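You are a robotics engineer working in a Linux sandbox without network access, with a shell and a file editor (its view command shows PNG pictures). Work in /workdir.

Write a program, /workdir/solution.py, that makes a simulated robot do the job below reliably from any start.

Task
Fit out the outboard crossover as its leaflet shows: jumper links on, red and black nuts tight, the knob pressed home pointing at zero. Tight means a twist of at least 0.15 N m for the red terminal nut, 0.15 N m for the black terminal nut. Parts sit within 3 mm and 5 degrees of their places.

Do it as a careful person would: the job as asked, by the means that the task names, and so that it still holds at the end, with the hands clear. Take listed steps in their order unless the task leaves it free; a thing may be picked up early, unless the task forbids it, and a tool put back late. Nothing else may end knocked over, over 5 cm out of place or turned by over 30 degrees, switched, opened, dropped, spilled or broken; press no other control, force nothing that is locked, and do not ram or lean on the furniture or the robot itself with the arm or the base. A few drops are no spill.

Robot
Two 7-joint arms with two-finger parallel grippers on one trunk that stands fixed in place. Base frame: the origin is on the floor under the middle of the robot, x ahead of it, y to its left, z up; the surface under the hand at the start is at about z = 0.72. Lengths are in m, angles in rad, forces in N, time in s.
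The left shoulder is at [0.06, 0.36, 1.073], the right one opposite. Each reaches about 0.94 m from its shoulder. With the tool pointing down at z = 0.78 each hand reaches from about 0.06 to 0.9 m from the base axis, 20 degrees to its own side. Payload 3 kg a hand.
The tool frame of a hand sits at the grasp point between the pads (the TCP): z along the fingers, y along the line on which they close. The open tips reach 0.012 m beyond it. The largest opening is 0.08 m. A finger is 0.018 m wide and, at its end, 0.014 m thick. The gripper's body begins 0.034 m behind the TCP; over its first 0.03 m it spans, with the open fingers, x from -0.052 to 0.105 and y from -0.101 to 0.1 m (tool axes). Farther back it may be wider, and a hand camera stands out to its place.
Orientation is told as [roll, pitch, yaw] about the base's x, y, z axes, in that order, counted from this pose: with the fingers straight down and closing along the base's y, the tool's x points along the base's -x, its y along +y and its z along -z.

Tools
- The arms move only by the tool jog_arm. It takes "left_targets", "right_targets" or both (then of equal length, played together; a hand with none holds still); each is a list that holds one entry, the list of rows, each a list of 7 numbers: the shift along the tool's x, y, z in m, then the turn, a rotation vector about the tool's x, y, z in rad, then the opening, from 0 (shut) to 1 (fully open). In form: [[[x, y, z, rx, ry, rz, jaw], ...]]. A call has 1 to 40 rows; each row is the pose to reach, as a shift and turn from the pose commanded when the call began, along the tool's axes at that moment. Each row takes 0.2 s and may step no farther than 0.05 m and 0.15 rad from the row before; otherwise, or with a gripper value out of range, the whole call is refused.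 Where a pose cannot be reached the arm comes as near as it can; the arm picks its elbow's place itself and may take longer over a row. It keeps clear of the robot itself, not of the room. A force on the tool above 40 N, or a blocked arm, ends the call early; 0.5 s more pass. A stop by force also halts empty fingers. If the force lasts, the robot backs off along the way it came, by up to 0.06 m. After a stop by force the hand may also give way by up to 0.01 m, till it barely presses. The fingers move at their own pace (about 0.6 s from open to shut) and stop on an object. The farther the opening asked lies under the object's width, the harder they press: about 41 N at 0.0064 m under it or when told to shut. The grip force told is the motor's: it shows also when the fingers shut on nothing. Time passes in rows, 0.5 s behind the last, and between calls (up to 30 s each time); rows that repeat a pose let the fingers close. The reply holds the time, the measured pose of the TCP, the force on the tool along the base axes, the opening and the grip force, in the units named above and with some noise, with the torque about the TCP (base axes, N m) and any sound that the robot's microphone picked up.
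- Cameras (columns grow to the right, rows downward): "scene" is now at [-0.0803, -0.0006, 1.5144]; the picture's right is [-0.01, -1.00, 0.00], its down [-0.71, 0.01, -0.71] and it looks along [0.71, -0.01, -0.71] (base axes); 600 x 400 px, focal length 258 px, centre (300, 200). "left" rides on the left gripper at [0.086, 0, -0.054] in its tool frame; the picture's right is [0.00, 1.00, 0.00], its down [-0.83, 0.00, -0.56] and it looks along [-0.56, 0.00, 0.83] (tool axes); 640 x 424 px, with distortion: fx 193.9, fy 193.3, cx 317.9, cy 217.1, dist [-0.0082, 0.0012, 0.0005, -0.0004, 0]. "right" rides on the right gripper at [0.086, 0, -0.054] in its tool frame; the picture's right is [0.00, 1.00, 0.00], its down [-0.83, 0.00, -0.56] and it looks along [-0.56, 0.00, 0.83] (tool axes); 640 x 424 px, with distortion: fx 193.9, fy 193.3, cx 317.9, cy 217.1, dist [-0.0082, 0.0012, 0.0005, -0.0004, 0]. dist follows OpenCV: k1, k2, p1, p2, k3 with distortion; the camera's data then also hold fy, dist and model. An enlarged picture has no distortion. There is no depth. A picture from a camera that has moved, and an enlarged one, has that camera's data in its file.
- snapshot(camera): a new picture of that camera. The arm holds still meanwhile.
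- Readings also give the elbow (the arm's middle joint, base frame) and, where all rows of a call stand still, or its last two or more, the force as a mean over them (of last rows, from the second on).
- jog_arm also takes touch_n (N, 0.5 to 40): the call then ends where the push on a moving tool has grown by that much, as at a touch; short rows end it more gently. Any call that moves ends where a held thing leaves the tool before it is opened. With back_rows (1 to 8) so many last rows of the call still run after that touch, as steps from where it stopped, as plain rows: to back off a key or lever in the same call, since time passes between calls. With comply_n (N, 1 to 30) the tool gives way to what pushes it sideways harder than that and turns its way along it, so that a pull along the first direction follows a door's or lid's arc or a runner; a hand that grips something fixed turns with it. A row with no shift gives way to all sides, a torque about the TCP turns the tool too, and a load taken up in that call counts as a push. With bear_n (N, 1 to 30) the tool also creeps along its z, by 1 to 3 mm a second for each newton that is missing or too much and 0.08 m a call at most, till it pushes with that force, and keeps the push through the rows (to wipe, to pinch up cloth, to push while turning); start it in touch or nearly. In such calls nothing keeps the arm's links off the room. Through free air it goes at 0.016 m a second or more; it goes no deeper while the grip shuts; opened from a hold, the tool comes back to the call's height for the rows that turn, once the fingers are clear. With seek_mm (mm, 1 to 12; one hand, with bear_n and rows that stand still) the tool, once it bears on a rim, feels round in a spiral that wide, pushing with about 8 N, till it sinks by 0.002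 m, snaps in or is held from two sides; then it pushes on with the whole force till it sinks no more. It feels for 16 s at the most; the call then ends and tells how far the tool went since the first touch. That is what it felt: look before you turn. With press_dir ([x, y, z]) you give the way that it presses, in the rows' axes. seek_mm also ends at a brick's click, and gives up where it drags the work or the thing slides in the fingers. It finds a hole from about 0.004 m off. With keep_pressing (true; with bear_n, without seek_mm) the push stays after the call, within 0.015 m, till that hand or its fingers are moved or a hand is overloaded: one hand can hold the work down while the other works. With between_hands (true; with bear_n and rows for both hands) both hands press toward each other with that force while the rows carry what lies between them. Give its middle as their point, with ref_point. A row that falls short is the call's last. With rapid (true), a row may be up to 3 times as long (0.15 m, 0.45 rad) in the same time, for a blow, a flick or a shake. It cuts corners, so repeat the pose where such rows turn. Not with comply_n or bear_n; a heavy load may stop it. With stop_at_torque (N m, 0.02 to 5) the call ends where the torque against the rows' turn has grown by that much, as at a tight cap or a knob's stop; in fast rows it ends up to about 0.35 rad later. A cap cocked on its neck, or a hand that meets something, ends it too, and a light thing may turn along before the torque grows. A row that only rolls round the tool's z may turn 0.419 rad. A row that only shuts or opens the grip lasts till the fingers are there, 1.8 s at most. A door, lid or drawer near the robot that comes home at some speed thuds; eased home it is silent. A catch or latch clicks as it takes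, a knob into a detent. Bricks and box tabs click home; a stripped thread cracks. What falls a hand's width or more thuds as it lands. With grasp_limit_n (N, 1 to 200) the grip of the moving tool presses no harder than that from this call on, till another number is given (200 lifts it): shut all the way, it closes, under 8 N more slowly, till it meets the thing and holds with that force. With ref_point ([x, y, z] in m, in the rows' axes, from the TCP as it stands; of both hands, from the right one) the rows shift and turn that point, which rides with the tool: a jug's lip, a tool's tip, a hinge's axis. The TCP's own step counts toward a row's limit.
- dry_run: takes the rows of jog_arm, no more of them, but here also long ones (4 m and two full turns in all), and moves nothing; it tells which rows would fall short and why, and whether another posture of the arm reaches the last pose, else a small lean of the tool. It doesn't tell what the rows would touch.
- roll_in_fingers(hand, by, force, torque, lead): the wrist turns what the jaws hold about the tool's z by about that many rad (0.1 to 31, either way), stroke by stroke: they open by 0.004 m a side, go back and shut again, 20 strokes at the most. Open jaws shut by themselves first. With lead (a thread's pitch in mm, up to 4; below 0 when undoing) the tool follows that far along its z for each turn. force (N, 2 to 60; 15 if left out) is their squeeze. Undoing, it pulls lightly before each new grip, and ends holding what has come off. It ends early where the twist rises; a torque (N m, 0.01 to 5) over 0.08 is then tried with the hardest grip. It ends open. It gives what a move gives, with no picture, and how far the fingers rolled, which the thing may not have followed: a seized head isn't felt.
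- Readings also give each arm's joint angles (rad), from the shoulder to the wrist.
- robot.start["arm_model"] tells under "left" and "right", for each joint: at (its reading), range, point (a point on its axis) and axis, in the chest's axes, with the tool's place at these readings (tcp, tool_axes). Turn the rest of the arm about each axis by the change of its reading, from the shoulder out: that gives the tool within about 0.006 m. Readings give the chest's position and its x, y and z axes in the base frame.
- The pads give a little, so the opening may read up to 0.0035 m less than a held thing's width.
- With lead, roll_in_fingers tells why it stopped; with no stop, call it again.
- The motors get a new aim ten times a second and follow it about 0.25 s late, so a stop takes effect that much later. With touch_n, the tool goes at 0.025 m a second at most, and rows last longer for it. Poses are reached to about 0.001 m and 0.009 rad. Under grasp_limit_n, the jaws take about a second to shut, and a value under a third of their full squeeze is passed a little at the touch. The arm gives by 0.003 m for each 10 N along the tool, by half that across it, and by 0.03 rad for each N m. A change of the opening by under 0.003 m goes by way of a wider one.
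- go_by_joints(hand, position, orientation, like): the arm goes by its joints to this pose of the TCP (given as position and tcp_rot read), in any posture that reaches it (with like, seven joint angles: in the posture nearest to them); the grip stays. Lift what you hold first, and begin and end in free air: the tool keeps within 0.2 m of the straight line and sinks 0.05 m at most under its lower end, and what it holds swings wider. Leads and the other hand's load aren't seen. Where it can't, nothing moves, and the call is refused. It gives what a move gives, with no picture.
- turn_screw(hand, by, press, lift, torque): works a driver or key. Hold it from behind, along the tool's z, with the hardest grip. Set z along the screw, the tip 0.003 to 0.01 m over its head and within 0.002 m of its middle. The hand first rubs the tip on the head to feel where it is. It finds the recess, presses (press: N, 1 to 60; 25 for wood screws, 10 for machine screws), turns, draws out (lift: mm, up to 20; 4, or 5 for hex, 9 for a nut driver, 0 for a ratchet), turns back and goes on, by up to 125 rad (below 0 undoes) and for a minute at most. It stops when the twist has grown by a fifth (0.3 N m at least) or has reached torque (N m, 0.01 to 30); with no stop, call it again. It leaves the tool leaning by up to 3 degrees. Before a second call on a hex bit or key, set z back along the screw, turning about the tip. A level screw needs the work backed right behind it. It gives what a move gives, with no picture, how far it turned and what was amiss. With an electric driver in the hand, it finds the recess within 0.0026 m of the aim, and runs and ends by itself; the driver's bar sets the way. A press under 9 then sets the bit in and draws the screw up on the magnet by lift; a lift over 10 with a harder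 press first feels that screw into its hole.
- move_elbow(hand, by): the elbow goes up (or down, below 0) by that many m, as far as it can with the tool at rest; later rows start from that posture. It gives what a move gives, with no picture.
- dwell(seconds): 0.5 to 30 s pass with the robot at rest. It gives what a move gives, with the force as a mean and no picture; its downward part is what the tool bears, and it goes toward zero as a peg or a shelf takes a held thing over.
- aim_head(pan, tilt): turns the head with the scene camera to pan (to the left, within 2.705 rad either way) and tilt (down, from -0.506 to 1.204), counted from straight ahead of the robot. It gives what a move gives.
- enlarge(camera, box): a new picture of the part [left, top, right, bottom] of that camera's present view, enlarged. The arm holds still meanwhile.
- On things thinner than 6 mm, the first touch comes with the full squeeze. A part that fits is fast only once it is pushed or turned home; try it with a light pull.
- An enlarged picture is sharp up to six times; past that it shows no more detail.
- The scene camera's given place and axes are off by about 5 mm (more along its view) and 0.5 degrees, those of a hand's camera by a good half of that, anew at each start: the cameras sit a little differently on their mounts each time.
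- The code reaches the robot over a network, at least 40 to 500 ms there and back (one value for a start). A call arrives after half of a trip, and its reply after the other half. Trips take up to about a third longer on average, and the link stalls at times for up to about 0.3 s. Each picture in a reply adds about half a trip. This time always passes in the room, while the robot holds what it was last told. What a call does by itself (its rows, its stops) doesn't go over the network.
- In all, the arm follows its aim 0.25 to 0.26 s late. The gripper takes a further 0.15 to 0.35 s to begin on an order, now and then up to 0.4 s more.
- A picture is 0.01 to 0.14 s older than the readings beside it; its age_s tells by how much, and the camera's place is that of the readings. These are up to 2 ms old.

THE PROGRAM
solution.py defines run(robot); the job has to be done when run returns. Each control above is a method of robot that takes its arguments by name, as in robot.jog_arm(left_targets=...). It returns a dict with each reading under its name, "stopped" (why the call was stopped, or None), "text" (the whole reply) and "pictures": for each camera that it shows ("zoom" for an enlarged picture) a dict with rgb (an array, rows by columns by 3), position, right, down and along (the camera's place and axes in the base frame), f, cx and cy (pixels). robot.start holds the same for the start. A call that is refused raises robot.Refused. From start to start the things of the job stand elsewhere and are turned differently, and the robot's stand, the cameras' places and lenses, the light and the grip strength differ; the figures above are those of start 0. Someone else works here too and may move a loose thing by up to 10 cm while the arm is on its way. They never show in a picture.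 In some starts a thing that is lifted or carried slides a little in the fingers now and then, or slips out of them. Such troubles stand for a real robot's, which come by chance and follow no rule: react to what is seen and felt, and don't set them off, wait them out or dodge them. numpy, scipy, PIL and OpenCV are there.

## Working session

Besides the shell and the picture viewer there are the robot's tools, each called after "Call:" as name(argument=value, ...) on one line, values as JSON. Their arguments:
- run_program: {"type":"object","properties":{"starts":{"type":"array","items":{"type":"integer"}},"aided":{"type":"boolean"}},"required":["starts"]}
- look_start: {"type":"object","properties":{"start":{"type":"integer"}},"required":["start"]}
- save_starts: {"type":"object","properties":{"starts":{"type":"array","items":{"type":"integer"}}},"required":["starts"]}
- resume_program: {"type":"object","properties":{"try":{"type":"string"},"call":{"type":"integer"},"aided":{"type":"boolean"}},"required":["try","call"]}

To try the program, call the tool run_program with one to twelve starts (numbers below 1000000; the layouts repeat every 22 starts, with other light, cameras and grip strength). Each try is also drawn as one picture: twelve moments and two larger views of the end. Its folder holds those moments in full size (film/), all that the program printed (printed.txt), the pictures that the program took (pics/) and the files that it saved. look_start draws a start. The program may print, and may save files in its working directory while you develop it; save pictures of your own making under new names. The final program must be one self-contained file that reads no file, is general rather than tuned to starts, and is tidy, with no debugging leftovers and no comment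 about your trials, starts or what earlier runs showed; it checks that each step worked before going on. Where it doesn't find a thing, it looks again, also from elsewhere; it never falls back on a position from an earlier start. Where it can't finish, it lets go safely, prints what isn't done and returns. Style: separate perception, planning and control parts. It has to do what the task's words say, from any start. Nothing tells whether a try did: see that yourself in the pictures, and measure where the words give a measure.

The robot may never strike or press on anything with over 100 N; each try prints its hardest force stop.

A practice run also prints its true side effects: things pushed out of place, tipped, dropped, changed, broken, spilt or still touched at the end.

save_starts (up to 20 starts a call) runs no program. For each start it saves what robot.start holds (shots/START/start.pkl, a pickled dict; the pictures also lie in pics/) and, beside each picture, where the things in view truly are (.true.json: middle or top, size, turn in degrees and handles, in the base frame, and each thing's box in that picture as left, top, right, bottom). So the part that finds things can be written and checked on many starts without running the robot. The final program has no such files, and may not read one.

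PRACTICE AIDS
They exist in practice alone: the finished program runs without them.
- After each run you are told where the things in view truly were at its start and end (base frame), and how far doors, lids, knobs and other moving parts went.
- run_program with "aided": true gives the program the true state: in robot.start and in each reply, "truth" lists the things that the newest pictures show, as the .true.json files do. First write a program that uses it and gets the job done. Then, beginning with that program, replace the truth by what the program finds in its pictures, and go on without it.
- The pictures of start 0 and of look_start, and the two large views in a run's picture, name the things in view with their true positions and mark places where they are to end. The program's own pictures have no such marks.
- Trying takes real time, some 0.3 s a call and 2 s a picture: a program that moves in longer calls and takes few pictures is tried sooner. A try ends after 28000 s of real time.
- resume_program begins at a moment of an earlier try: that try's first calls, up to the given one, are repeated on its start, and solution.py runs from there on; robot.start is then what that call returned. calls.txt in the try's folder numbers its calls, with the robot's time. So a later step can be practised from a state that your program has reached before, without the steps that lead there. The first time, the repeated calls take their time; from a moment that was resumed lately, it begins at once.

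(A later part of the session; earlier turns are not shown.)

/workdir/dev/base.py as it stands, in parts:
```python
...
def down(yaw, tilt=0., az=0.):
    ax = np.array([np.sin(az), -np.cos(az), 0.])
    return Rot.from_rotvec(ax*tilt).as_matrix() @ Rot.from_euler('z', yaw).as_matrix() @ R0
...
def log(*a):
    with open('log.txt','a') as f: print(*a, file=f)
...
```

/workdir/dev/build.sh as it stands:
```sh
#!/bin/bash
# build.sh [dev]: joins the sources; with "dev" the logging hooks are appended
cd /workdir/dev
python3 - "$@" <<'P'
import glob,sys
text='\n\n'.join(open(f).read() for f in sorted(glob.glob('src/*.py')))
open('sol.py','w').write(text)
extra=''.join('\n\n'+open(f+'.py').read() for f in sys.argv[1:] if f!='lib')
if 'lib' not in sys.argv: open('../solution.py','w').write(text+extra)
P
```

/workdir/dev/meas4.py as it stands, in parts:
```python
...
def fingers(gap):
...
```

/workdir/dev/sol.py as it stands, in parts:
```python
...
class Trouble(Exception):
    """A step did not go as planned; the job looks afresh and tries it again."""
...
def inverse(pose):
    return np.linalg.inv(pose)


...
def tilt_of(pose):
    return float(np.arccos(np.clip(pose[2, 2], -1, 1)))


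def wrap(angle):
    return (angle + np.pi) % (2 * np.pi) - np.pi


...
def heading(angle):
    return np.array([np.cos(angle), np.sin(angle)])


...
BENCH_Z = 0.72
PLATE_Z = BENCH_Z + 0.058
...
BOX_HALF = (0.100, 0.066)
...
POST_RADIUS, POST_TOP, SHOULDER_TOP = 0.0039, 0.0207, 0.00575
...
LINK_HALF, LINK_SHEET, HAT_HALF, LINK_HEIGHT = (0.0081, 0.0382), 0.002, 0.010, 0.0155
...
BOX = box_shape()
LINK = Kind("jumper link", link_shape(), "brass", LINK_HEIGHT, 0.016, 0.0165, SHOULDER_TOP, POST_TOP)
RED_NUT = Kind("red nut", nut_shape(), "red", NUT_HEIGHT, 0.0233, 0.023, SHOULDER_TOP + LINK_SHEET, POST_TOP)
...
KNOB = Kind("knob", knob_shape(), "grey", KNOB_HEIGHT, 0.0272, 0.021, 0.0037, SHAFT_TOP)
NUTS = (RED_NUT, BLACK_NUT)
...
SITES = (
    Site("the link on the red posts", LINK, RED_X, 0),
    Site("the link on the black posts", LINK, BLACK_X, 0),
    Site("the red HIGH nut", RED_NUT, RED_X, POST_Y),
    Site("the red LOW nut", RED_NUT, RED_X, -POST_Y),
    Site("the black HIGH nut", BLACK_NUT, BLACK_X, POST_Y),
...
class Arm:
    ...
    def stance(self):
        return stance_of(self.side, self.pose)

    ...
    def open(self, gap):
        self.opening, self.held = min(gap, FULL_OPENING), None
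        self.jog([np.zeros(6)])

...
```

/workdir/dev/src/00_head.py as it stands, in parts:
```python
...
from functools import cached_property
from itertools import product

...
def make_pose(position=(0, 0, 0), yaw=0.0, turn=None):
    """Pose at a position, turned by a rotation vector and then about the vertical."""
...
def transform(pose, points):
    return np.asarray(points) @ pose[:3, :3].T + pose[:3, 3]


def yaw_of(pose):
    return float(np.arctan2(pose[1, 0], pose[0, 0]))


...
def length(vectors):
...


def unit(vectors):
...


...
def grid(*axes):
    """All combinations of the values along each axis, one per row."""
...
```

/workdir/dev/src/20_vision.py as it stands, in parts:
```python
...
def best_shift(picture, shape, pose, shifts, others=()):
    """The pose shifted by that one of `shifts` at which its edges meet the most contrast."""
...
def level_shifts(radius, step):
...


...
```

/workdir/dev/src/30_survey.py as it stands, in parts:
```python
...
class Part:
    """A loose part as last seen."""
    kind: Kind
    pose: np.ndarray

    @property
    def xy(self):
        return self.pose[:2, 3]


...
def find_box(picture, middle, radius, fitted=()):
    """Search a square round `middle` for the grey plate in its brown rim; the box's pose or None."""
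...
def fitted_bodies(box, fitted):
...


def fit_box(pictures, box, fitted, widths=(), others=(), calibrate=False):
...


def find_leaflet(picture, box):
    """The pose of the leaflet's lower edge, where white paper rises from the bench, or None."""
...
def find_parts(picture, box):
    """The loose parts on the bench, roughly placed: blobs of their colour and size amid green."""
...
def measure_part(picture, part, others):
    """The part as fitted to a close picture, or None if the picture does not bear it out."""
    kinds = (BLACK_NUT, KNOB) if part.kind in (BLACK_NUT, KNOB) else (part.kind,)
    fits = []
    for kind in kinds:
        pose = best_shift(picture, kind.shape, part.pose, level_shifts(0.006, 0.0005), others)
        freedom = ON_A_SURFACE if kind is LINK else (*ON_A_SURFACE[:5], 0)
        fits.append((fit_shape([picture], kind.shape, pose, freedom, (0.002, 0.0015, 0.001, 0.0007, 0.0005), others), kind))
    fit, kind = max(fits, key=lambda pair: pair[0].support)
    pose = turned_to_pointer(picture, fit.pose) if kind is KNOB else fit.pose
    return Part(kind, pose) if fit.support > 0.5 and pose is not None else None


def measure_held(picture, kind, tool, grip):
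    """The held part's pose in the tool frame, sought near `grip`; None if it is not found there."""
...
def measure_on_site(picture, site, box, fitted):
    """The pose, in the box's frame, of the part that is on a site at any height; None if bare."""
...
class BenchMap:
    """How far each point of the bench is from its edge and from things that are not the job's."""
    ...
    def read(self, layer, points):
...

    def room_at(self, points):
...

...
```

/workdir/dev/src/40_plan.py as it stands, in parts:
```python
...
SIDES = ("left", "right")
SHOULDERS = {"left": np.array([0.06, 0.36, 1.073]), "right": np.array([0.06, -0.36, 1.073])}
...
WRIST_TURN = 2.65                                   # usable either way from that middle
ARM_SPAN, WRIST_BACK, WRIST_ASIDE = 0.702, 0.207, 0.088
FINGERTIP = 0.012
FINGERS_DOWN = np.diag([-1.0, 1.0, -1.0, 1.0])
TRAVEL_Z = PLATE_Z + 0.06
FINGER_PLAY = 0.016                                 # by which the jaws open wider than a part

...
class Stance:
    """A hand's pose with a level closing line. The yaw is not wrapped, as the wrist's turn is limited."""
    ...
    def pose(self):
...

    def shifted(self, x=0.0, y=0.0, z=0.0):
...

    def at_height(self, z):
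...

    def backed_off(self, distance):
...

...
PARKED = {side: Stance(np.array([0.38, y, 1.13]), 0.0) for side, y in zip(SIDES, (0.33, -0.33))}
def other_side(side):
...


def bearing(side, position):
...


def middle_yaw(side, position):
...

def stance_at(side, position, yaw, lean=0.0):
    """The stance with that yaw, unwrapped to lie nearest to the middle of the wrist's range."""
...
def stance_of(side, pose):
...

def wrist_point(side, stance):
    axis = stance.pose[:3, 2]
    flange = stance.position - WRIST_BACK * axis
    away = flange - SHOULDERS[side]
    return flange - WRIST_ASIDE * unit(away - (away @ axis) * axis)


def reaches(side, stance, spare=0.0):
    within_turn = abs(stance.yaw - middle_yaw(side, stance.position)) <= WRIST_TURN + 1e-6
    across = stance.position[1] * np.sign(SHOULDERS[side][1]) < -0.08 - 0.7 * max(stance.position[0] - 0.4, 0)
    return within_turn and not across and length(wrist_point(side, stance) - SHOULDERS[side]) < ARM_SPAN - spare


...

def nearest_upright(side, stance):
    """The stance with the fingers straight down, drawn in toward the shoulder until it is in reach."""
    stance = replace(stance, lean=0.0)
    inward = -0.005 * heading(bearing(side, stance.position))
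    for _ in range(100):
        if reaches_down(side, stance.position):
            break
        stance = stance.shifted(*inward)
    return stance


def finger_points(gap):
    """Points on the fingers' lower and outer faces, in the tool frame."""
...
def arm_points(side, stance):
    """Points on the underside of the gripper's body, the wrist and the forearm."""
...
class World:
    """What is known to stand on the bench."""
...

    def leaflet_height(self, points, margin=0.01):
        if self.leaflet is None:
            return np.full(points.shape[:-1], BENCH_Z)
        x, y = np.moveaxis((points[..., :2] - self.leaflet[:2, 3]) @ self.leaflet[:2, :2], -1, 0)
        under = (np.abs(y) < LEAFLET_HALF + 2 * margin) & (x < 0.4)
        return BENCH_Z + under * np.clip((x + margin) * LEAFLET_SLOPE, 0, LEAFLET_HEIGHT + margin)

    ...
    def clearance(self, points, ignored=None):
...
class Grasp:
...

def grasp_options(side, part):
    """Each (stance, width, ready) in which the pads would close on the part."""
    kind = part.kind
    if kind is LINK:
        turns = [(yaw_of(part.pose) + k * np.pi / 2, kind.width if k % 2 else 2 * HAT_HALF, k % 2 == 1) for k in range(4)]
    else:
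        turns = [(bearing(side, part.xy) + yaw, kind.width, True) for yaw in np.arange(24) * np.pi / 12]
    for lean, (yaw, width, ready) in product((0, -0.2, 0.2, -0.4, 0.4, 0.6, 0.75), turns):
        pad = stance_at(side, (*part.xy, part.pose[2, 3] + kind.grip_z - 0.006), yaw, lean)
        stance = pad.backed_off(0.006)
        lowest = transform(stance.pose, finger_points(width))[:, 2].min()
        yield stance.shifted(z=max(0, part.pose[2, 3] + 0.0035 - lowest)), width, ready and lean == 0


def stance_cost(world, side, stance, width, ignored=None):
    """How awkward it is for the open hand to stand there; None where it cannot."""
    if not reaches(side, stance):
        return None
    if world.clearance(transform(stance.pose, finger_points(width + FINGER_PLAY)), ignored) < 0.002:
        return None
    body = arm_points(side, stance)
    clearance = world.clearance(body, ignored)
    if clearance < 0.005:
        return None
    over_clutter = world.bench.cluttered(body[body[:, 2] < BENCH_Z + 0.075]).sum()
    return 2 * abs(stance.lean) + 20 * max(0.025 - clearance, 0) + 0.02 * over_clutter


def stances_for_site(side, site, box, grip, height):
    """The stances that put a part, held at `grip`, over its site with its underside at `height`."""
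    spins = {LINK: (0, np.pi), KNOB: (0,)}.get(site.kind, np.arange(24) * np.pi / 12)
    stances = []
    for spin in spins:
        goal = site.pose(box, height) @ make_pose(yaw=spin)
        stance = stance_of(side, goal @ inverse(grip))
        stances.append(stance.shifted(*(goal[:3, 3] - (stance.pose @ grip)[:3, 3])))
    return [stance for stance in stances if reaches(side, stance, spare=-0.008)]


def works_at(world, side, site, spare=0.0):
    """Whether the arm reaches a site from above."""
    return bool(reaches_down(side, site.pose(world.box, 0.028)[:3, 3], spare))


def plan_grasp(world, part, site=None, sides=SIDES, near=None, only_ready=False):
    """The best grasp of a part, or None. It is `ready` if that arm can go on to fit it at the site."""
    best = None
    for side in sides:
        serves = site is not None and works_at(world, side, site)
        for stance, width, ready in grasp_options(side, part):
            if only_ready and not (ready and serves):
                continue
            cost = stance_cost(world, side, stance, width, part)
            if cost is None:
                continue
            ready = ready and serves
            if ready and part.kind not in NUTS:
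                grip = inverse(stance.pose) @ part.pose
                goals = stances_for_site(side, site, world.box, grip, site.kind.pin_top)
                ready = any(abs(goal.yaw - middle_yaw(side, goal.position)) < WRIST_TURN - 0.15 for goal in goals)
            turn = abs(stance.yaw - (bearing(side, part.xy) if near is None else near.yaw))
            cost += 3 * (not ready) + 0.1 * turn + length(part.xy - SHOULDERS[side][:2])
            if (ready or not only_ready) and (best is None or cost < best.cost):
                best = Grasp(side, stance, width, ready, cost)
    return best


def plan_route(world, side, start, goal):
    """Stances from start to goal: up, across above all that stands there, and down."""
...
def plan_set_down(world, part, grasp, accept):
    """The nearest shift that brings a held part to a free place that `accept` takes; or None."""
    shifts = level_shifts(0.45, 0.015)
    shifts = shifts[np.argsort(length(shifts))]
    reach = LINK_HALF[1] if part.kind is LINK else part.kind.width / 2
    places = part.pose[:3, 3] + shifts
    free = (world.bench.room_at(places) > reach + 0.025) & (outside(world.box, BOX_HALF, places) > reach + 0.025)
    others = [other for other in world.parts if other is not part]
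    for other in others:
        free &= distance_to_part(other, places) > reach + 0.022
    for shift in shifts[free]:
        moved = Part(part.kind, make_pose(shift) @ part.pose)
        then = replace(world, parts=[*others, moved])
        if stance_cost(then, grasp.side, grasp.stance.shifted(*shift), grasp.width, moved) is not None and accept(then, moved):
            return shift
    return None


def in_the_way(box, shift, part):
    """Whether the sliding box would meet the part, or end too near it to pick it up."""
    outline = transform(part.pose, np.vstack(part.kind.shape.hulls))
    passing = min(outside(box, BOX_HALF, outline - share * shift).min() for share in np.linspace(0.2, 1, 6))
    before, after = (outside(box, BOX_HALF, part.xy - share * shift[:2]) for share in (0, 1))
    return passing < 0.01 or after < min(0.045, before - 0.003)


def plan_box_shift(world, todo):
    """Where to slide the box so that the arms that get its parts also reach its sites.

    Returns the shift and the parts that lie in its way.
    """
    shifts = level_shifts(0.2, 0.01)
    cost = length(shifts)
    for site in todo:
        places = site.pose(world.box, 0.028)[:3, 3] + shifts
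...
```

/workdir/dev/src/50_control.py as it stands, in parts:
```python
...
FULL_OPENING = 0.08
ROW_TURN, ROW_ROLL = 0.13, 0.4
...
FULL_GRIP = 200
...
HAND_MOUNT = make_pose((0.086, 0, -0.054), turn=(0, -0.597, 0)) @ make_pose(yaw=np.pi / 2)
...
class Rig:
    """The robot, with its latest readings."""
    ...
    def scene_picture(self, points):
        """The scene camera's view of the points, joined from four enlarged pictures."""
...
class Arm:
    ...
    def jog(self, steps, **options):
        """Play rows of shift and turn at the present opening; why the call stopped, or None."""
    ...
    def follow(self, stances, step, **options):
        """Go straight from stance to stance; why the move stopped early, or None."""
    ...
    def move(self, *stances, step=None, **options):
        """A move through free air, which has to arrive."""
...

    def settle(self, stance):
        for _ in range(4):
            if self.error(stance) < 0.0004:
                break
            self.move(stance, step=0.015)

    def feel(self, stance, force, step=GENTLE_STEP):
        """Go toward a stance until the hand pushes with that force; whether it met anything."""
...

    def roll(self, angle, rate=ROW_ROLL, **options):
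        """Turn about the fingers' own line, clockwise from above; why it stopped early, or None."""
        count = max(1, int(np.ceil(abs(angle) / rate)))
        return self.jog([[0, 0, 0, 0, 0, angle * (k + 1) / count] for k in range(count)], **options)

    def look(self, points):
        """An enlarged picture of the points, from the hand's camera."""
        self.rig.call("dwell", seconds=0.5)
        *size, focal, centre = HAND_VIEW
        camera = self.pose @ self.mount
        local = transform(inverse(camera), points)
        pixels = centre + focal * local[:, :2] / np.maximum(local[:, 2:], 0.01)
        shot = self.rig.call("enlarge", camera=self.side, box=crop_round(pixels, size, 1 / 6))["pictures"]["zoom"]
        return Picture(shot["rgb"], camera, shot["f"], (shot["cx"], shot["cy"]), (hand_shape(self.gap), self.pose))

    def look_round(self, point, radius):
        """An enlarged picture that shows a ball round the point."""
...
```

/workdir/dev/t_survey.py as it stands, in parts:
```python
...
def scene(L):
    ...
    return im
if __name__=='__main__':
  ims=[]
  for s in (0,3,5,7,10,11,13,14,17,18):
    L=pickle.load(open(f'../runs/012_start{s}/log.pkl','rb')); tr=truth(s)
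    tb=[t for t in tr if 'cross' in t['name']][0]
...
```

```bash
cd /workdir/dev/src; python3 - <<'E'
s=open('40_plan.py').read()
s=s.replace("ARM_SPAN, WRIST_BACK, WRIST_ASIDE = 0.702,","ARM_SPAN, WRIST_BACK, WRIST_ASIDE = 0.710,")
a=s.index("def reaches(side"); b=s.index("def nearest_upright")
s=s[:a]+'''def on_own_side(side, points):
    """Whether the hand can go there without coming near the other, parked arm."""
    return points[..., 1] * np.sign(SHOULDERS[side][1]) > -0.08 - 0.7 * np.maximum(points[..., 0] - 0.4, 0)


def reaches(side, stance):
    return (abs(stance.yaw - middle_yaw(side, stance.position)) <= WRIST_TURN and on_own_side(side, stance.position)
            and length(wrist_point(side, stance) - SHOULDERS[side]) < ARM_SPAN)


def reaches_down(side, points, spare=0.0):
    """Whether the hand gets to these points with its fingers straight down."""
    offset = points - SHOULDERS[side]
    span = np.hypot(length(offset[..., :2]) - WRIST_ASIDE, offset[..., 2] + WRIST_BACK)
    return (span < ARM_SPAN - spare) & on_own_side(side, points)


'''+s[b:]
s=s.replace("        if reaches_down(side, stance.position):\n            break","        if reaches_down(side, stance.position, 0.005):\n            break")
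s=s.replace("if reaches(side, stance, spare=-0.008)]","if reaches(side, stance)]")
s=s.replace('''def works_at(world, side, site, spare=0.0):
    """Whether the arm reaches a site from above."""
    return bool(reaches_down(side, site.pose(world.box, 0.028)[:3, 3], spare))''','''def works_at(world, side, site):
    """Whether the arm reaches a site from above."""
    return bool(reaches_down(side, site.pose(world.box, 0.02)[:3, 3], 0.006))''')
s=s.replace("product((0, -0.2, 0.2, -0.4, 0.4, 0.6, 0.75), turns)","product((0,) if only_ready else LEANS, turns)").replace("def grasp_options(side, part):","def grasp_options(side, part, only_ready):").replace("in grasp_options(side, part):","in grasp_options(side, part, only_ready):")
s=s.replace("FINGER_PLAY = 0.016 ","LEANS = (0, -0.15, 0.15, -0.3, 0.3, -0.45, 0.45, 0.6, 0.75)\nFINGER_PLAY = 0.016 ")
a=s.index("def plan_box_shift")
s=s[:a]+'''def box_shift_costs(world, todo, shifts):
    """For each shift of the box: the way slid, and the sites and parts then not shared by one arm."""
    cost = 0.5 * length(shifts) + 0.03 * (length(shifts) > 0)
    for site in todo:
        places = site.pose(world.box, 0.02)[:3, 3] + shifts
        serves = {side: reaches_down(side, places, 0.006 + 0.008 * (length(shifts) > 0)) for side in SIDES}
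        cost += (2.0 if site is todo[0] else 0.1) * ~(serves["left"] | serves["right"])
        parts = [part for part in world.parts if part.kind is site.kind]
        for part in parts:
            takers = [serves[side] for side in SIDES if reaches_down(side, part.pose[:3, 3] + (0, 0, 0.02))]
            if takers:
                cost += (0.15 if site.kind is todo[0].kind else 0.07) / len(parts) * ~np.any(takers, 0)
    rim = transform(world.box, grid(np.linspace(-1, 1, 9) * BOX_HALF[0], np.linspace(-1, 1, 7) * BOX_HALF[1], [0]))
    rims = rim + shifts[:, None]
    cost += 10 * (world.bench.room_at(rims).min(1) < min(0.015, world.bench.room_at(rim).min()))
    return cost + 10 * (world.leaflet_height(rims).max(1) > world.leaflet_height(rim).max())


def plan_box_shift(world, todo):
    """Where to slide the box for the sites still to do: (shift, grasp, parts in its way), or None."""
    shifts = level_shifts(0.2, 0.01).round(3)
    costs = box_shift_costs(world, todo, shifts)
    stranded = [part for part in world.parts if part.kind is todo[0].kind and not plan_grasp(world, part)]
    if len(stranded) < sum(part.kind is todo[0].kind for part in world.parts):
        stranded = []
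    lowest, best = np.inf, None
    for index in np.argsort(costs)[:600]:
        shift, cost = shifts[index], costs[index]
        if cost >= min(lowest, 10):
            break
        if not shift.any():
            lowest, best = (lowest, best) if stranded else (cost, None)
            continue
        blocking = [part for part in world.parts if in_the_way(world.box, shift, part)]
        cost += 0.15 * len(blocking)
        if cost >= lowest or stranded and not plan_grasp(world.with_box_shifted(shift), stranded[0]):
            continue
        grasp = plan_box_grasp(world, shift)
        if grasp and all(plan_grasp(world, part) for part in blocking):
            lowest, best = cost, (shift, grasp, blocking)
    return best


def plan_box_grasp(world, shift):
    """A grasp by which to slide the box: across two bare posts, or on a fitted link's hat."""
    holds = [((site.x, 0), np.pi / 2, LINK.width) for site in world.fitted if site.kind is LINK]
    bare = [np.array((site.x, site.y)) for site in SITES if site.kind in NUTS and site not in world.fitted]
    holds += [((a + b) / 2, np.pi / 2 * (a[1] == b[1]), length(a - b) + 2 * POST_RADIUS)
              for a, b in combinations(bare, 2) if (a == b).any()]
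    options = []
    for (xy, yaw, width), side, flip, lean in product(holds, SIDES, (0, np.pi), LEANS):
        pad = stance_at(side, transform(world.box, (*xy, 0.017 + 0.006 * abs(lean))), yaw_of(world.box) + yaw + flip, lean)
        lever = abs(np.cross(pad.position - world.box[:3, 3], unit(shift))[2])
        cost = abs(lean) + 3 * lever + 0.3 * (width < 0.03) + 0.03 * abs(pad.yaw - bearing(side, pad.position))
        options.append(Grasp(side, pad.backed_off(0.006), width, False, cost))
    for grasp in sorted(options, key=lambda option: option.cost):
        ends = ((world, grasp.stance), (world.with_box_shifted(shift), grasp.stance.shifted(*shift)))
        if all(reaches(grasp.side, stance) and then.clearance(arm_points(grasp.side, stance)) > 0.004 for then, stance in ends):
            return grasp
    return None


@dataclass
class Action:
    """With a part and no shift: fit it. With both: move the part. With only a shift: slide the box."""
    grasp: Grasp
    part: Part = None
    shift: np.ndarray = None


def plan_move(world, part, site, accepts):
    """An action that moves a part to where the first possible one of `accepts` holds; or None."""
    grasps = sorted(filter(None, (plan_grasp(world, part, site, [side]) for side in SIDES)), key=lambda grasp: grasp.cost)
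    for accept, grasp in product(accepts, grasps):
        shift = plan_set_down(world, part, grasp, accept)
        if shift is not None:
            return Action(grasp, part, shift)
    return None


def plan_action(world, todo):
    """What to do next toward the first of the sites still to do; None if nothing would help."""
    site = todo[0]
    parts = [part for part in world.parts if part.kind is site.kind]
    actions = [Action(plan_grasp(world, part, site, only_ready=True), part) for part in parts]
    if any(action.grasp for action in actions):
        return min((action for action in actions if action.grasp), key=lambda action: action.grasp.cost)

    sliding = plan_box_shift(world, todo)
    if sliding:
        shift, grasp, blocking = sliding
        after = world.with_box_shifted(shift)
        cut_off = [part for part in world.parts if not plan_grasp(after, part) and plan_grasp(world, part)]
        for part in blocking + cut_off:
            goal = next((other for other in todo if other.kind is part.kind), None)
            accepts = [lambda then, moved, ready=ready: not in_the_way(world.box, shift, moved)
                       and plan_grasp(then.with_box_shifted(shift), moved, goal, only_ready=ready) for ready in (True, False)]
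            action = plan_move(world, part, goal, accepts)
            if action:
                return action
        return Action(grasp, shift=shift)

    serving = [side for side in SIDES if works_at(world, side, site)]
    accepts = [lambda then, moved: plan_grasp(then, moved, site, serving, only_ready=True),
               lambda then, moved: all(plan_grasp(then, moved, None, [side]) for side in SIDES)]
    return next(filter(None, (plan_move(world, part, site, accepts) for part in parts)), None)
'''
s=s.replace('''    def leaflet_height(self''','''    def with_box_shifted(self, shift):
        return replace(self, box=make_pose(shift) @ self.box)

    def leaflet_height(self''')
s=s.replace('''    shifts = shifts[np.argsort(length(shifts))]
''','''    shifts = shifts[np.argsort(length(shifts))][1:]
''')
s=s.replace('''        if stance_cost(then, grasp.side, grasp.stance.shifted(*shift), grasp.width, moved) is not None and accept(then, moved):
            return shift''','''        if stance_cost(then, grasp.side, grasp.stance.shifted(*shift), grasp.width, moved) is None:
            continue
        nudged = [Part(part.kind, make_pose(nudge) @ moved.pose) for nudge in (0 * shift, -0.006 * unit(shift))]
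        if all(accept(replace(world, parts=[*others, place]), place) for place in nudged):
            return shift''')
open('40_plan.py','w').write(s)
s=open('00_head.py').read().replace("import product","import combinations, product"); open('00_head.py','w').write(s)
E
cd ..; ./build.sh lib; cat > t_plan.py <<'E'
from t_survey import *
import sys
def world(s):
    L=pickle.load(open(f'../runs/012_start{s}/log.pkl','rb'))
    pic=scene(L); box=find_box(pic,(0.65,0),0.4); parts=[p for p in find_parts(pic,box) if length(p.xy-box[:2,3])<0.42]
    return World(box,find_leaflet(pic,box),BenchMap(pic,box,parts),parts)
def play(W):
    W=replace(W,parts=list(W.parts),fitted=[]); todo=list(SITES); o=[]; tm=0
    while todo and len(o)<25:
        t0=time.time(); a=plan_action(W,todo); tm=max(tm,time.time()-t0)
        if a is None: o.append('STUCK'+todo[0].kind.colour); break
        if a.part is None: W=W.with_box_shifted(a.shift); o.append(f"BOX{a.grasp.side[0]}{a.shift[0]*100:.0f},{a.shift[1]*100:.0f}w{a.grasp.width*1000:.0f}"+(f"l{a.grasp.stance.lean}" if a.grasp.stance.lean else ''))
        elif a.shift is None: W.parts.remove(a.part); W.fitted.append(todo.pop(0)); o.append(a.grasp.side[0])
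        else:
            W.parts.remove(a.part); W.parts.append(Part(a.part.kind,make_pose(a.shift)@a.part.pose)); o.append(f"mv{a.part.kind.colour[:3]}{a.grasp.side[0]}{length(a.shift)*100:.0f}"+(f"l{a.grasp.stance.lean}" if a.grasp.stance.lean else ''))
    return o,tm,todo
if __name__=='__main__':
  for s in (0,3,5,7,10,11,13,14,17,18):
    o,tm,_=play(world(s)); print(s,' '.join(o),f"{tm:.1f}s")
E
python3 t_plan.py
```

```text
0 l BOXl-17,-4w66 l r r r mvblar3l-0.15 r l 1.6s
3 BOXl-9,-1w66 l l l mvredr20l-0.15 l r STUCKblack 23.6s
5 BOXl-2,0w66 mvbral3l-0.15 l mvbral5 l r mvredr1l-0.15 r r mvblar1l-0.15 r l 0.7s
7 r mvbral5l0.45 l r mvredl7l-0.45 l l r r 0.3s
10 l l r r r r r 0.0s
11 l mvredr9 BOXr-4,-11w70 mvbral19l-0.3 r r r r mvblar2l-0.15 r r 2.3s
13 r l l mvredl8l0.45 l r l r 0.3s
14 BOXl-6,-1w66 l l r mvredr8l-0.45 r r r l 0.6s
17 l l r mvredl5l-0.15 l l mvblal7l-0.45 l r 0.4s
18 l BOXr-5,2w66 mvbral10l0.75 l r r r r l 0.9s
```

```bash
cd /workdir/dev/src; python3 - <<'E'
s=open('40_plan.py').read()
s=s.replace("ARM_SPAN, WRIST_BACK, WRIST_ASIDE = 0.710,","EASY_SPAN, FULL_SPAN = 0.708, 0.717                 # from shoulder to wrist\nWRIST_BACK, WRIST_ASIDE =")
s=s.replace('''def wrist_point(side, stance):''','''def span_needed(side, stance):
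    return length(wrist_point(side, stance) - SHOULDERS[side])


def wrist_point(side, stance):''')
s=s.replace("and length(wrist_point(side, stance) - SHOULDERS[side]) < ARM_SPAN)","and span_needed(side, stance) < (FULL_SPAN if abs(stance.lean) > 0.5 else EASY_SPAN + 0.003))")
s=s.replace("(span < ARM_SPAN - spare)","(span < EASY_SPAN - spare)")
s=s.replace("    return 2 * abs(stance.lean) + 20 * max(0.025 - clearance, 0) + 0.02 * over_clutter","    stretch = max(span_needed(side, stance) - EASY_SPAN + 0.003, 0)\n    return 2 * abs(stance.lean) + 20 * max(0.025 - clearance, 0) + 0.02 * over_clutter + 40 * stretch")
s=s.replace("[:3, 3], 0.006))","[:3, 3], 0.003))").replace("0.006 + 0.008 * (length(shifts) > 0)","0.003 + 0.008 * (length(shifts) > 0)")
s=s.replace(", near=None, only_ready",", only_ready").replace("(bearing(side, part.xy) if near is None else near.yaw)","bearing(side, part.xy)")
s=s.replace('''    stranded = [part for part in world.parts if part.kind is todo[0].kind and not plan_grasp(world, part)]
    if len(stranded) < sum(part.kind is todo[0].kind for part in world.parts):
        stranded = []
''','''    wanted = [part for part in world.parts if part.kind is todo[0].kind]
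    stranded = [] if any(plan_grasp(world, part) for part in wanted) else [
        part for part in wanted if plan_grasp(world.with_box_shifted((9, 0, 0)), part)]
''')
s=s.replace('''        stance = stance_of(side, goal @ inverse(grip))
''','''        stance = stance_of(side, goal @ inverse(grip))
        if site.kind in NUTS or abs(stance.lean) < 0.025:
            stance = replace(stance, lean=0.0)
''')
s=s.replace('''    for side in sides:
        serves =''','''    for side in sides:
        if length(part.pose[:3, 3] - SHOULDERS[side]) > 0.97:
            continue
        serves =''')
open('40_plan.py','w').write(s)
s=open('30_survey.py').read()
s=s.replace('''    pose: np.ndarray

    @property''','''    pose: np.ndarray
    measured: bool = False      # from close by, since the arm last went elsewhere

    @property''')
open('30_survey.py','w').write(s)
s=open('50_control.py').read()
a=s.index("    def roll(self"); b=s.index("    def look(self")
s=s[:a]+'''    def roll(self, stance, rate=ROW_ROLL, **options):
        """Turn about the fingers' own line to an upright stance; why it stopped early, or None."""
        step = np.r_[(inverse(self.pose) @ stance.pose)[:3, 3], 0, 0, self.stance.yaw - stance.yaw]
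        count = max(1, int(np.ceil(abs(step[5]) / rate)))
        return self.jog([step * (k + 1) / count for k in range(count)], **options)

'''+s[b:]
s=s.replace('''    def settle(self, stance):
        for _ in range(4):
            if self.error(stance) < 0.0004:''','''    def settle(self, stance, tolerance=0.0004):
        for _ in range(4):
            if self.error(stance) < tolerance:''')
open('50_control.py','w').write(s)
E
cat > 60_job.py <<'E'
# ======================================================================================
# The job
# ======================================================================================

WORK_AREA = np.array([(x, s * y, BENCH_Z) for x, y in ((0.2, 0.35), (0.5, 0.55), (1.12, 0.55)) for s in (-1, 1)])
PARTS_RANGE = 0.5           # parts are sought this far from the box
MOST_TROUBLES, MOST_ACTIONS = 25, 60
TOUCH = 5.0
RUNNING_GRIP, SNUG_TORQUE, TIGHT_TORQUE = 14, 0.10, 0.28
RUNNING_Z = PLATE_Z + SHOULDER_TOP + LINK_HEIGHT + 0.0015 + FINGERTIP     # the tips then clear a link's hat
TIGHTENING_Z = PLATE_Z + 0.028
SEAT_TOLERANCE, POINTER_TOLERANCE = 0.0012, np.radians(2)


class Job:
    def __init__(self, robot):
        self.rig = Rig(robot)
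        self.world = World()
        self.scene, self.scene_error = None, None
        self.stale = True       # the world needs a new survey
        self.begun = None       # the site on which a part may already sit
        self.origin = None      # the stance at which the held part was picked up

    @property
    def todo(self):
        return [site for site in SITES if site not in self.world.fitted]

    def run(self):
        troubles = 0
        for _ in range(MOST_ACTIONS):
            if not self.todo or troubles > MOST_TROUBLES:
                break
            try:
                self.advance()
            except Trouble as trouble:
                print(f"Trying again: {trouble}.")
                troubles += 1
                self.recover()

    def advance(self):
        """Do one thing toward the first site that is not done."""
        if self.stale:
            self.survey()
        site = self.todo[0]
        if self.begun is site:
            return self.resume(site)
        action = self.choose_action()
        arm = self.take(action.grasp.side)
        if action.part is None:
            self.slide_box(arm, action)
        elif action.shift is not None:
            self.move_part(arm, action)
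        else:
            grip = self.pick_up(arm, action.part, action.grasp)
            self.put_on(arm, site, grip)
            self.make_fast(arm, site)

    def recover(self):
        """Put back what is held, let go and rise."""
        self.stale = True
        for arm, attempt in product(self.rig.arms.values(), range(2)):
            try:
                if arm.held:
                    self.travel(arm, self.origin.shifted(z=0.015))
                    self.set_down(arm, self.origin)
                elif arm.stance.position[2] < TRAVEL_Z - 0.005:
                    arm.open(arm.gap + 0.01)
                    arm.move(arm.stance.at_height(TRAVEL_Z))
            except Trouble as trouble:
                print(f"While clearing the {arm.side} hand: {trouble}.")

    def finish(self):
        self.recover()
        for arm in self.rig.arms.values():
            try:
                self.park(arm)
            except Trouble as trouble:
                print(f"While parking: {trouble}.")
        print("Not done: " + ", ".join(site.name for site in self.todo) + "." if self.todo else "All parts are fitted.")

    # ---- getting about

    def travel(self, arm, stance):
        if self.world.box is None:
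            arm.move(stance)
        else:
            arm.move(*plan_route(self.world, arm.side, arm.stance, stance))

    def park(self, arm):
        if arm.error(PARKED[arm.side]) > 0.02:
            self.travel(arm, PARKED[arm.side])

    def take(self, side):
        """The arm to work with next; the other one is parked."""
        self.park(self.rig.arms[other_side(side)])
        arm = self.rig.arms[side]
        if not arm.calibrated:
            self.calibrate(arm)
        return arm

    def nearer_side(self, point):
        return min(SIDES, key=lambda side: length(point[:2] - SHOULDERS[side][:2]))

    def view_stance(self, arm, point, z, turn=0.0):
        """The upright stance at that height nearest to being over the point."""
        stance = Stance(np.array([*point[:2], z]), bearing(arm.side, point) + turn)
        return nearest_upright(arm.side, stance)

    # ---- looking

    def survey(self):
        """Find the box, the leaflet and the loose parts with the scene camera."""
        for arm in self.rig.arms.values():
            self.park(arm)
        self.scene = self.rig.scene_picture(WORK_AREA)
        if self.scene_error is not None:
            self.scene.pose = make_pose(self.scene_error) @ self.scene.pose
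        self.read_scene()
        self.stale = False

    def read_scene(self):
        world = self.world
        box = find_box(self.scene, (0.65, 0), 0.4, world.fitted)
        if box is None:
            box = self.search_box()
        world.box = box
        world.parts = [part for part in find_parts(self.scene, box) if length(part.xy - box[:2, 3]) < PARTS_RANGE]
        world.bench = BenchMap(self.scene, box, world.parts)
        if world.leaflet is None:
            world.leaflet = find_leaflet(self.scene, box)

    def search_box(self):
        """Look for the box from above with each hand in turn."""
        for arm in self.rig.arms.values():
            self.travel(arm, PARKED[arm.side].shifted(x=0.2, y=-0.5 * PARKED[arm.side].position[1]))
            box = find_box(arm.look(WORK_AREA), (0.65, 0), 0.4, self.world.fitted)
            self.park(arm)
            if box is not None:
                return box
        raise Trouble("the box is not to be seen")

    def search_parts(self, kind):
        """Look for parts of a kind from above, on all sides of the box."""
        world = self.world
        for offset in ((0.1, 0.15), (0.1, -0.15), (-0.1, 0.15), (-0.1, -0.15)):
            point = world.box[:3, 3] + (*offset, 0)
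            arm = self.take(self.nearer_side(point))
            self.travel(arm, self.view_stance(arm, point + (0.08, 0, 0), BENCH_Z + 0.32))
            for part in find_parts(arm.look_round(point, 0.26), world.box):
                if length(part.xy - world.box[:2, 3]) < PARTS_RANGE:
                    self.note_part(part)
            if any(part.kind is kind for part in world.parts):
                return

    def note_part(self, part):
        """Enter a part in the world, in place of any known part at the same spot."""
        self.world.parts = [other for other in self.world.parts if length(other.xy - part.xy) > 0.018] + [part]

    def calibrate(self, arm):
        """Find how the hand's camera really sits, from three views of the box."""
        world = self.world
        middle = world.box[:3, 3]
        outward = np.r_[heading(bearing(arm.side, middle)), 0]
        pictures = []
        for turn, ahead, z in ((-1.5, -0.06, 0.14), (0, 0.03, 0.12), (1.5, -0.06, 0.11)):
            self.travel(arm, self.view_stance(arm, middle + ahead * outward, PLATE_Z + z, turn))
            pictures.append(arm.look_round(middle, 0.115))
        box = find_box(pictures[1], middle, 0.05, world.fitted)
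        fit = box is not None and fit_box(pictures, box, world.fitted, (0.008, 0.006, 0.004, 0.003, 0.002), calibrate=True)
        if not fit or fit.support < 0.6:
            raise Trouble("the box is not where the scene camera showed it")
        arm.mount, arm.calibrated = inverse(arm.pose) @ pictures[-1].pose, True
        if self.scene_error is None and length(fit.pose[:3, 3] - middle) < 0.03:
            self.scene_error = fit.pose[:3, 3] - middle
            self.scene.pose = make_pose(self.scene_error) @ self.scene.pose
            world.leaflet = None
            self.read_scene()
        world.box = fit.pose

    def track_box(self, arm, others=()):
        """Measure the box from where the hand is. If it is gone, find it again; whether it had stayed."""
        world = self.world
        corners = transform(world.box, grid((-0.1, 0.1), (-0.066, 0.066), [0]))
        near = arm.stance.position + np.clip(corners - arm.stance.position, -0.09, 0.09)
        picture = arm.look(np.c_[near[:, :2], corners[:, 2]])
        box = best_shift(picture, BOX, world.box, level_shifts(0.008, 0.001), fitted_bodies(world.box, world.fitted))
        fit = fit_box([picture], box, world.fitted, (0.003, 0.002), others)
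        if fit.support > 0.55:
            world.box = fit.pose
            return True
        self.travel(arm, self.view_stance(arm, world.box[:3, 3] + (0.05, 0, 0), PLATE_Z + 0.22))
        box = find_box(arm.look_round(world.box[:3, 3], 0.22), world.box[:2, 3], 0.15, world.fitted)
        if box is None:
            raise Trouble("the box is not where it was")
        world.box = box
        return False

    def examine(self, arm, part, grasp=None):
        """Measure a part from close by, and enter what is seen."""
        world = self.world
        upright = grasp and grasp.stance.lean == 0
        self.travel(arm, grasp.stance.at_height(TRAVEL_Z) if upright else self.view_stance(arm, part.xy, TRAVEL_Z))
        world.parts = [other for other in world.parts if other is not part]
        middle = part.pose[:3, 3] + (0, 0, 0.01)
        picture = arm.look_round(middle, 0.05 if part.kind is LINK else 0.035)
        seen = [other for other in find_parts(picture, world.box) if length(other.xy - part.xy) < 0.03]
        for guess in sorted(seen, key=lambda other: length(other.xy - part.xy))[:1] + [part]:
            found = measure_part(picture, guess, [(BOX, world.box)])
            if found:
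                return self.note_part(found)
        raise Trouble(f"the {part.kind.name} is not where it was seen")

    def choose_action(self):
        """The next action, planned on a part that has just been measured."""
        kind = self.todo[0].kind
        if not any(part.kind is kind for part in self.world.parts):
            self.search_parts(kind)
        for _ in range(8):
            action = plan_action(self.world, self.todo)
            unmeasured = [part for part in self.world.parts if part.kind is kind and not part.measured]
            if action and (action.part is None or action.part.measured):
                return action
            if action and not self.rig.arms[action.grasp.side].calibrated:
                self.take(action.grasp.side)
            elif action:
                self.examine(self.take(action.grasp.side), action.part, action.grasp)
            elif unmeasured:
                self.examine(self.take(self.nearer_side(unmeasured[0].xy)), unmeasured[0])
            else:
                break
        raise Trouble(f"no {kind.name} is to be had")

    def inspect(self, arm, site):
        """The pose in the box's frame of the part on a site, or None if the site is bare."""
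        for _ in range(3):
            place = site.pose(self.world.box)[:3, 3]
            stance = nearest_upright(arm.side, Stance(np.array([*place[:2], TRAVEL_Z + 0.01]), arm.stance.yaw))
            self.travel(arm, stance_at(arm.side, stance.position, stance.yaw))
            if self.track_box(arm, [(site.kind.shape, site.pose(self.world.box))]):
                picture = arm.look_round(place + (0, 0, 0.012), 0.045 if site.kind is LINK else 0.026)
                return measure_on_site(picture, site, self.world.box, self.world.fitted)
        raise Trouble("the box cannot be measured")

    # ---- handling loose things

    def close_in(self, arm, grasp, force=FULL_GRIP):
        """Come down on a thing and grasp it."""
        arm.opening = min(grasp.width + FINGER_PLAY, FULL_OPENING)
        self.travel(arm, grasp.stance.backed_off(0.03))
        arm.settle(grasp.stance.backed_off(0.03), 0.0008)
        if arm.feel(grasp.stance, TOUCH) and arm.error(grasp.stance) > 0.003:
            raise Trouble("the fingers met something on the way down")
        arm.settle(grasp.stance, 0.0007)
        arm.grasp(grasp.width, force)
        for part in self.world.parts:
            part.measured = False

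    def pick_up(self, arm, part, grasp):
        """Grasp a part; its pose in the tool frame."""
        self.close_in(arm, grasp)
        arm.held, self.origin = part, grasp.stance
        self.world.parts.remove(part)
        return inverse(grasp.stance.pose) @ part.pose

    def set_down(self, arm, stance):
        arm.feel(stance.shifted(z=-0.004), 3)
        arm.open(arm.gap + 0.01)
        arm.move(arm.stance.backed_off(0.03), step=0.015)

    def move_part(self, arm, action):
        """Carry a part low over the bench to another place."""
        part, start, goal = action.part, action.grasp.stance, action.grasp.stance.shifted(*action.shift)
        self.pick_up(arm, part, action.grasp)
        lift = plan_lift(self.world, arm.side, part, start, goal)
        arm.move(start.shifted(z=lift), goal.shifted(z=lift), step=0.015)
        self.set_down(arm, goal)
        self.note_part(Part(part.kind, make_pose(action.shift) @ part.pose))

    def slide_box(self, arm, action):
        world, grasp = self.world, action.grasp
        relative = inverse(world.box) @ grasp.stance.pose
        self.travel(arm, self.view_stance(arm, world.box[:3, 3], PLATE_Z + 0.1))
        if not self.track_box(arm):
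            raise Trouble("the box has been moved")
        grasp = replace(grasp, stance=stance_of(arm.side, world.box @ relative))
        self.close_in(arm, grasp)
        stopped = arm.follow([grasp.stance.shifted(*action.shift)], 0.008)
        world.box = make_pose((*(arm.stance.position - grasp.stance.position)[:2], 0)) @ world.box
        arm.open(grasp.width + FINGER_PLAY)
        arm.move(arm.stance.backed_off(0.03), step=0.015)
        if stopped:
            raise Trouble(f"the box would not slide: {stopped}")
        self.travel(arm, self.view_stance(arm, world.box[:3, 3], PLATE_Z + 0.1))
        self.track_box(arm)

    # ---- fitting

    def stance_over(self, arm, site, grip, height):
        """The stance nearest to the present yaw that holds the part over its site."""
        stances = stances_for_site(arm.side, site, self.world.box, grip, height)
        if site.kind in NUTS:
            stances = [stance for stance in stances if stance.yaw > middle_yaw(arm.side, stance.position) + 0.4]
        if not stances:
            raise Trouble(f"the place for {site.name} is out of reach")
        return min(stances, key=lambda stance: abs(stance.yaw - arm.stance.yaw))

    def aim(self, arm, site, grip):
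        """Bring the held part just over its post or shaft; its measured pose in the tool frame."""
        kind = site.kind
        for _ in range(4):
            self.travel(arm, self.stance_over(arm, site, grip, kind.pin_top + 0.012))
            if not self.track_box(arm, [(kind.shape, arm.pose @ grip)]):
                continue
            picture = arm.look_round(transform(arm.pose @ grip, (0, 0, 0.005)), 0.036 if kind is LINK else 0.022)
            grip = measure_held(picture, kind, arm.pose, grip)
            if grip is None or tilt_of(FINGERS_DOWN @ grip) > (0.06 if kind in NUTS else 0.15):
                raise Trouble(f"the {kind.name} has turned in the fingers")
            stance = self.stance_over(arm, site, grip, kind.pin_top + 0.012)
            if arm.error(stance) < 0.005:
                arm.move(stance, stance.shifted(z=-0.009), step=0.01)
                arm.settle(stance.shifted(z=-0.009))
                return grip
        raise Trouble(f"the {kind.name} cannot be lined up")

    def put_on(self, arm, site, grip):
        """Lower the held part onto its site, and keep hold of it."""
        kind = site.kind

        def went_on():
            return (arm.pose @ grip)[2, 3] - PLATE_Z < kind.pin_top - 0.003

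        for attempt in range(3):
            grip = self.aim(arm, site, grip)
            self.begun = site
            arm.feel(arm.stance.shifted(z=kind.seat_z - kind.pin_top - 0.006), TOUCH, 0.002)
            if not went_on() and attempt:
                arm.jog([np.zeros(6)] * 2, bear_n=6, seek_mm=3)
            if went_on():
                return
            arm.move(arm.stance.shifted(z=0.012), step=0.01)
        raise Trouble(f"the {kind.name} does not go on")

    def resume(self, site):
        """Go on with a site at which work was broken off."""
        arm = self.take(self.nearer_side(site.pose(self.world.box)[:3, 3]))
        if self.inspect(arm, site) is None:
            self.begun = None
        else:
            self.make_fast(arm, site)

    def make_fast(self, arm, site):
        """Seat the part that is on its site, and check that it sits right."""
        kind = site.kind
        for _ in range(3):
            tight = self.screw_on(arm, site) if kind in NUTS else True
            if arm.held:
                if kind is KNOB:
                    arm.feel(arm.stance.shifted(z=-0.016), 12, 0.002)
                self.let_go(arm)
            pose = self.inspect(arm, site)
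            if pose is None:
                raise Trouble(f"{site.name} is not in its place")
            high = pose[2, 3] - kind.seat_z > SEAT_TOLERANCE or tilt_of(pose) > 0.035
            askew = kind is KNOB and abs(yaw_of(pose)) > POINTER_TOLERANCE
            if tight and not high and not askew:
                self.world.fitted.append(site)
                print(f"Done: {site.name}.")
                return
            if high and kind not in NUTS:
                self.press(arm, site, pose)
            elif askew:
                self.turn_knob(arm, site, pose)
        raise Trouble(f"{site.name} does not sit right")

    def let_go(self, arm):
        arm.open(arm.gap + 0.01)
        arm.move(arm.stance.at_height(TRAVEL_Z), step=0.015)

    def press(self, arm, site, pose):
        """Press a link or the knob home with the shut fingers."""
        top = transform(self.world.box @ pose, (0, 0, site.kind.height + FINGERTIP))
        stance = stance_at(arm.side, top, arm.stance.yaw)
        arm.opening = 0.0
        self.travel(arm, stance.shifted(z=0.008))
        arm.feel(stance.shifted(z=site.kind.seat_z - pose[2, 3] - 0.008), 20, 0.002)
        self.let_go(arm)

    def turn_knob(self, arm, site, pose):
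        place = transform(self.world.box @ pose, (0, 0, KNOB.grip_z))
        error = yaw_of(pose)
        stance = Stance(place, middle_yaw(arm.side, place) + error / 2)
        self.close_in(arm, Grasp(arm.side, stance, KNOB.width, True, 0))
        arm.roll(replace(stance, yaw=stance.yaw - error), 0.03, stop_at_torque=0.15)
        self.let_go(arm)

    def screw_on(self, arm, site):
        """Run a nut down its post and tighten it; whether it took the torque."""
        place = np.array([*site.pose(self.world.box)[:2, 3], RUNNING_Z])
        middle = middle_yaw(arm.side, place)
        start, end = Stance(place + (0, 0, 0.0015), middle + WRIST_TURN - 0.05), Stance(place, middle - WRIST_TURN + 0.05)
        if arm.held:
            arm.held = None
            here = arm.stance
            arm.roll(Stance(np.array([*here.position[:2], max(here.position[2] - 0.0015, RUNNING_Z)]), end.yaw),
                     stop_at_torque=SNUG_TORQUE)
            arm.open(site.kind.width + 0.009)
        else:
            arm.opening = site.kind.width + 0.009
            self.travel(arm, start.shifted(z=0.02))
            arm.feel(start, TOUCH)
        for _ in range(16):
            arm.roll(start)
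            arm.settle(start, 0.0009)
            arm.grasp(site.kind.width, RUNNING_GRIP)
            snug = arm.roll(end, stop_at_torque=SNUG_TORQUE)
            arm.open(site.kind.width + 0.009)
            if snug and self.tighten(arm, site, place):
                self.let_go(arm)
                return True
        self.let_go(arm)
        return False

    def tighten(self, arm, site, place):
        """One slow stroke with a deep, hard grip, across the link; whether the torque was reached."""
        across = middle_yaw(arm.side, place)
        across += wrap(2 * (yaw_of(self.world.box) + np.pi / 2 - across)) / 2
        start = Stance(np.array([*place[:2], TIGHTENING_Z]), across + 0.6)
        arm.roll(start.at_height(RUNNING_Z + 0.0015))
        arm.move(start, step=0.005)
        arm.settle(start, 0.0007)
        arm.grasp(site.kind.width)
        reached = arm.roll(replace(start, yaw=across - 0.6), 0.035, stop_at_torque=TIGHT_TORQUE)
        arm.open(site.kind.width + 0.009)
        arm.move(arm.stance.at_height(RUNNING_Z + 0.0015), step=0.005)
        return bool(reached)


def run(robot):
    job = Job(robot)
    try:
        job.run()
    finally:
        job.finish()
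E
python3 - <<'E'
s=open('40_plan.py').read()
s=s.replace('''def in_the_way(''','''def plan_lift(world, side, part, start, goal):
    """How high a held part has to be lifted to pass over all that lies between two stances."""
    outline = transform(part.pose, np.vstack(part.kind.shape.hulls))
    points = np.vstack([outline, transform(start.pose, finger_points(part.kind.width)), arm_points(side, start)])
    way = np.linspace(0, 1, 25)[:, None, None] * (goal.position - start.position)
    return 0.006 - min(world.clearance((points + way).reshape(-1, 3), part), 0)


def in_the_way(''')
open('40_plan.py','w').write(s)
s=open('30_survey.py').read()
s=s.replace("return Part(kind, pose) if fit.support > 0.5","return Part(kind, pose, True) if fit.support > 0.5")
open('30_survey.py','w').write(s)
E
cd ..; cat > dev.py <<'E'
# ---- development hooks (not part of the program)
import pickle, time, traceback, builtins
np.set_printoptions(precision=4, suppress=True, linewidth=220)
_T0 = time.time(); _META = []; _STATE = {'pics': 0, 'calls': 0, 'time': 0}
def _log(*a):
    with open('log.txt', 'a') as f: builtins.print(*a, file=f)
def print(*a):
    _log('PRINT', *a)
    if not str(a[0]).startswith('Done'): builtins.print(f"[{_STATE['calls']}]", *a)
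def _desc(T):
    return 'None' if T is None else f"{(T[:3,3]*1000).round(1)} yaw {np.degrees(yaw_of(T)):.1f} tilt {np.degrees(min(tilt_of(T), np.pi-tilt_of(T))):.1f}"
_call = Rig.call
def _logged_call(self, control, **k):
    r = _call(self, control, **k); _STATE['calls'] += 1
    if 'pictures' in r and 'zoom' in (r['pictures'] or {}): _STATE['pics'] += 1
    if control == 'jog_arm':
        side = 'left' if 'left_targets' in k else 'right'; a = self.arms[side]; s = a.stance
        opt = {n: v for n, v in k.items() if 'targets' not in n}; rows = k[side + '_targets'][0]
        _log(f"  {_STATE['calls']} t{r['time']:.0f} {side[0]} n{len(rows)} {opt or ''} p{(s.position*1000).round(1)} y{s.yaw:.2f} l{s.lean:.3f} gap{a.gap*1000:.1f} g{a.read('grasp_force'):.0f} F{a.read('contact_force')} T{a.read('ft_torque')[2]} {r['stopped'] or ''} {r.get('heard') or ''}")
    return r
Rig.call = _logged_call
_look = Arm.look
def _logged_look(self, points):
    p = _look(self, points); p.index = _STATE['calls']
    _META.append(dict(call=p.index, n=_STATE['pics'], pose=p.pose, focal=p.focal, centre=p.centre + 0.5, gap=self.gap, tool=self.pose, side=self.side))
    return p
Arm.look = _logged_look
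_fit = fit_shape
def fit_shape(pictures, shape, pose, *a, **k):
    f = _fit(pictures, shape, pose, *a, **k)
    name = {id(BOX): 'box', id(LINK.shape): 'link', id(RED_NUT.shape): 'nut', id(KNOB.shape): 'knob'}.get(id(shape))
    _log(f"    fit {name} pic{getattr(pictures[0], 'index', 'S')} s{f.support:.2f} n{f.count} {_desc(f.pose)}")
    _META.append(dict(fit=name, call=getattr(pictures[0], 'index', None), pose=f.pose, start=pose, support=f.support))
    return f
def _trace(owner, name, show=None):
    fn = getattr(owner, name) if owner else globals()[name]
    def wrapped(*a, **k):
        if owner: _log(f"> {name} {[x.name if isinstance(x, Site) else x.side if isinstance(x, Arm) else x.kind.name if isinstance(x, Part) else '' for x in a[1:3]]} call {_STATE['calls']} real {time.time()-_T0:.0f}")
        r = fn(*a, **k)
        if show: _log(f"    = {name} {show(r, a)}")
        return r
    setattr(owner, name, wrapped) if owner else globals().__setitem__(name, wrapped)
for _n in [n for n in vars(Job) if callable(vars(Job)[n]) and n not in ('__init__', 'run', 'advance', 'travel', 'park', 'take', 'nearer_side', 'view_stance', 'note_part', 'stance_over', 'close_in', 'let_go', 'track_box', 'read_scene', 'choose_action', 'calibrate')]: _trace(Job, _n)
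_trace(Job, 'read_scene', lambda r, a: f"box {_desc(a[0].world.box)} leaflet {_desc(a[0].world.leaflet)} " + ' '.join(f"{p.kind.colour}{p.xy.round(3)}" for p in a[0].world.parts))
_trace(Job, 'calibrate', lambda r, a: _desc(inverse(HAND_MOUNT) @ a[1].mount))
_trace(None, 'measure_held', lambda r, a: _desc(r) + ' from ' + _desc(a[3]))
_trace(None, 'measure_on_site', lambda r, a: _desc(r))
_trace(None, 'plan_action', lambda r, a: r and f"{r.grasp.side} {r.part and r.part.kind.name} shift {r.shift} at {r.grasp.stance.position} y{r.grasp.stance.yaw:.2f} l{r.grasp.stance.lean} w{r.grasp.width}")
_run = run
def run(robot):
    try: _run(robot)
    except Exception: _log(traceback.format_exc()); raise
    finally: pickle.dump(_META, open('meta.pkl', 'wb')); _log('real', round(time.time() - _T0), _STATE)
E
./build.sh dev; python3 t_plan.py; df -h /workdir | tail -1
```

```text
0 l BOXl-17,-4w66 l r r r mvblar3l-0.15 r l 1.1s
3 BOXl-9,-1w66 l l l mvredr20l-0.15 l r STUCKblack 0.4s
5 BOXl-2,0w66 mvbral2l-0.15 l mvbral5 l r r r mvblar1l-0.15 r l 0.6s
7 r mvbral5l0.45 l r mvredl7l-0.45 l l r r 0.2s
10 l l r r r r r 0.0s
11 l mvredr8 BOXr-4,-10w70 mvbral19l-0.3 r l r r mvblar3l-0.15 r r 2.1s
13 r l r mvredl9l0.45 l r l r 0.4s
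14 BOXl-6,0w66 l l r mvredr8l-0.45 r r r l 0.6s
17 l l r mvredl5l-0.15 l l mvblal7l-0.45 l r 0.3s
18 l BOXr-3,0w66 mvbral10l0.6 l r r r r l 0.6s
/dev/vda        252G  1.8G   80G   3% /
```

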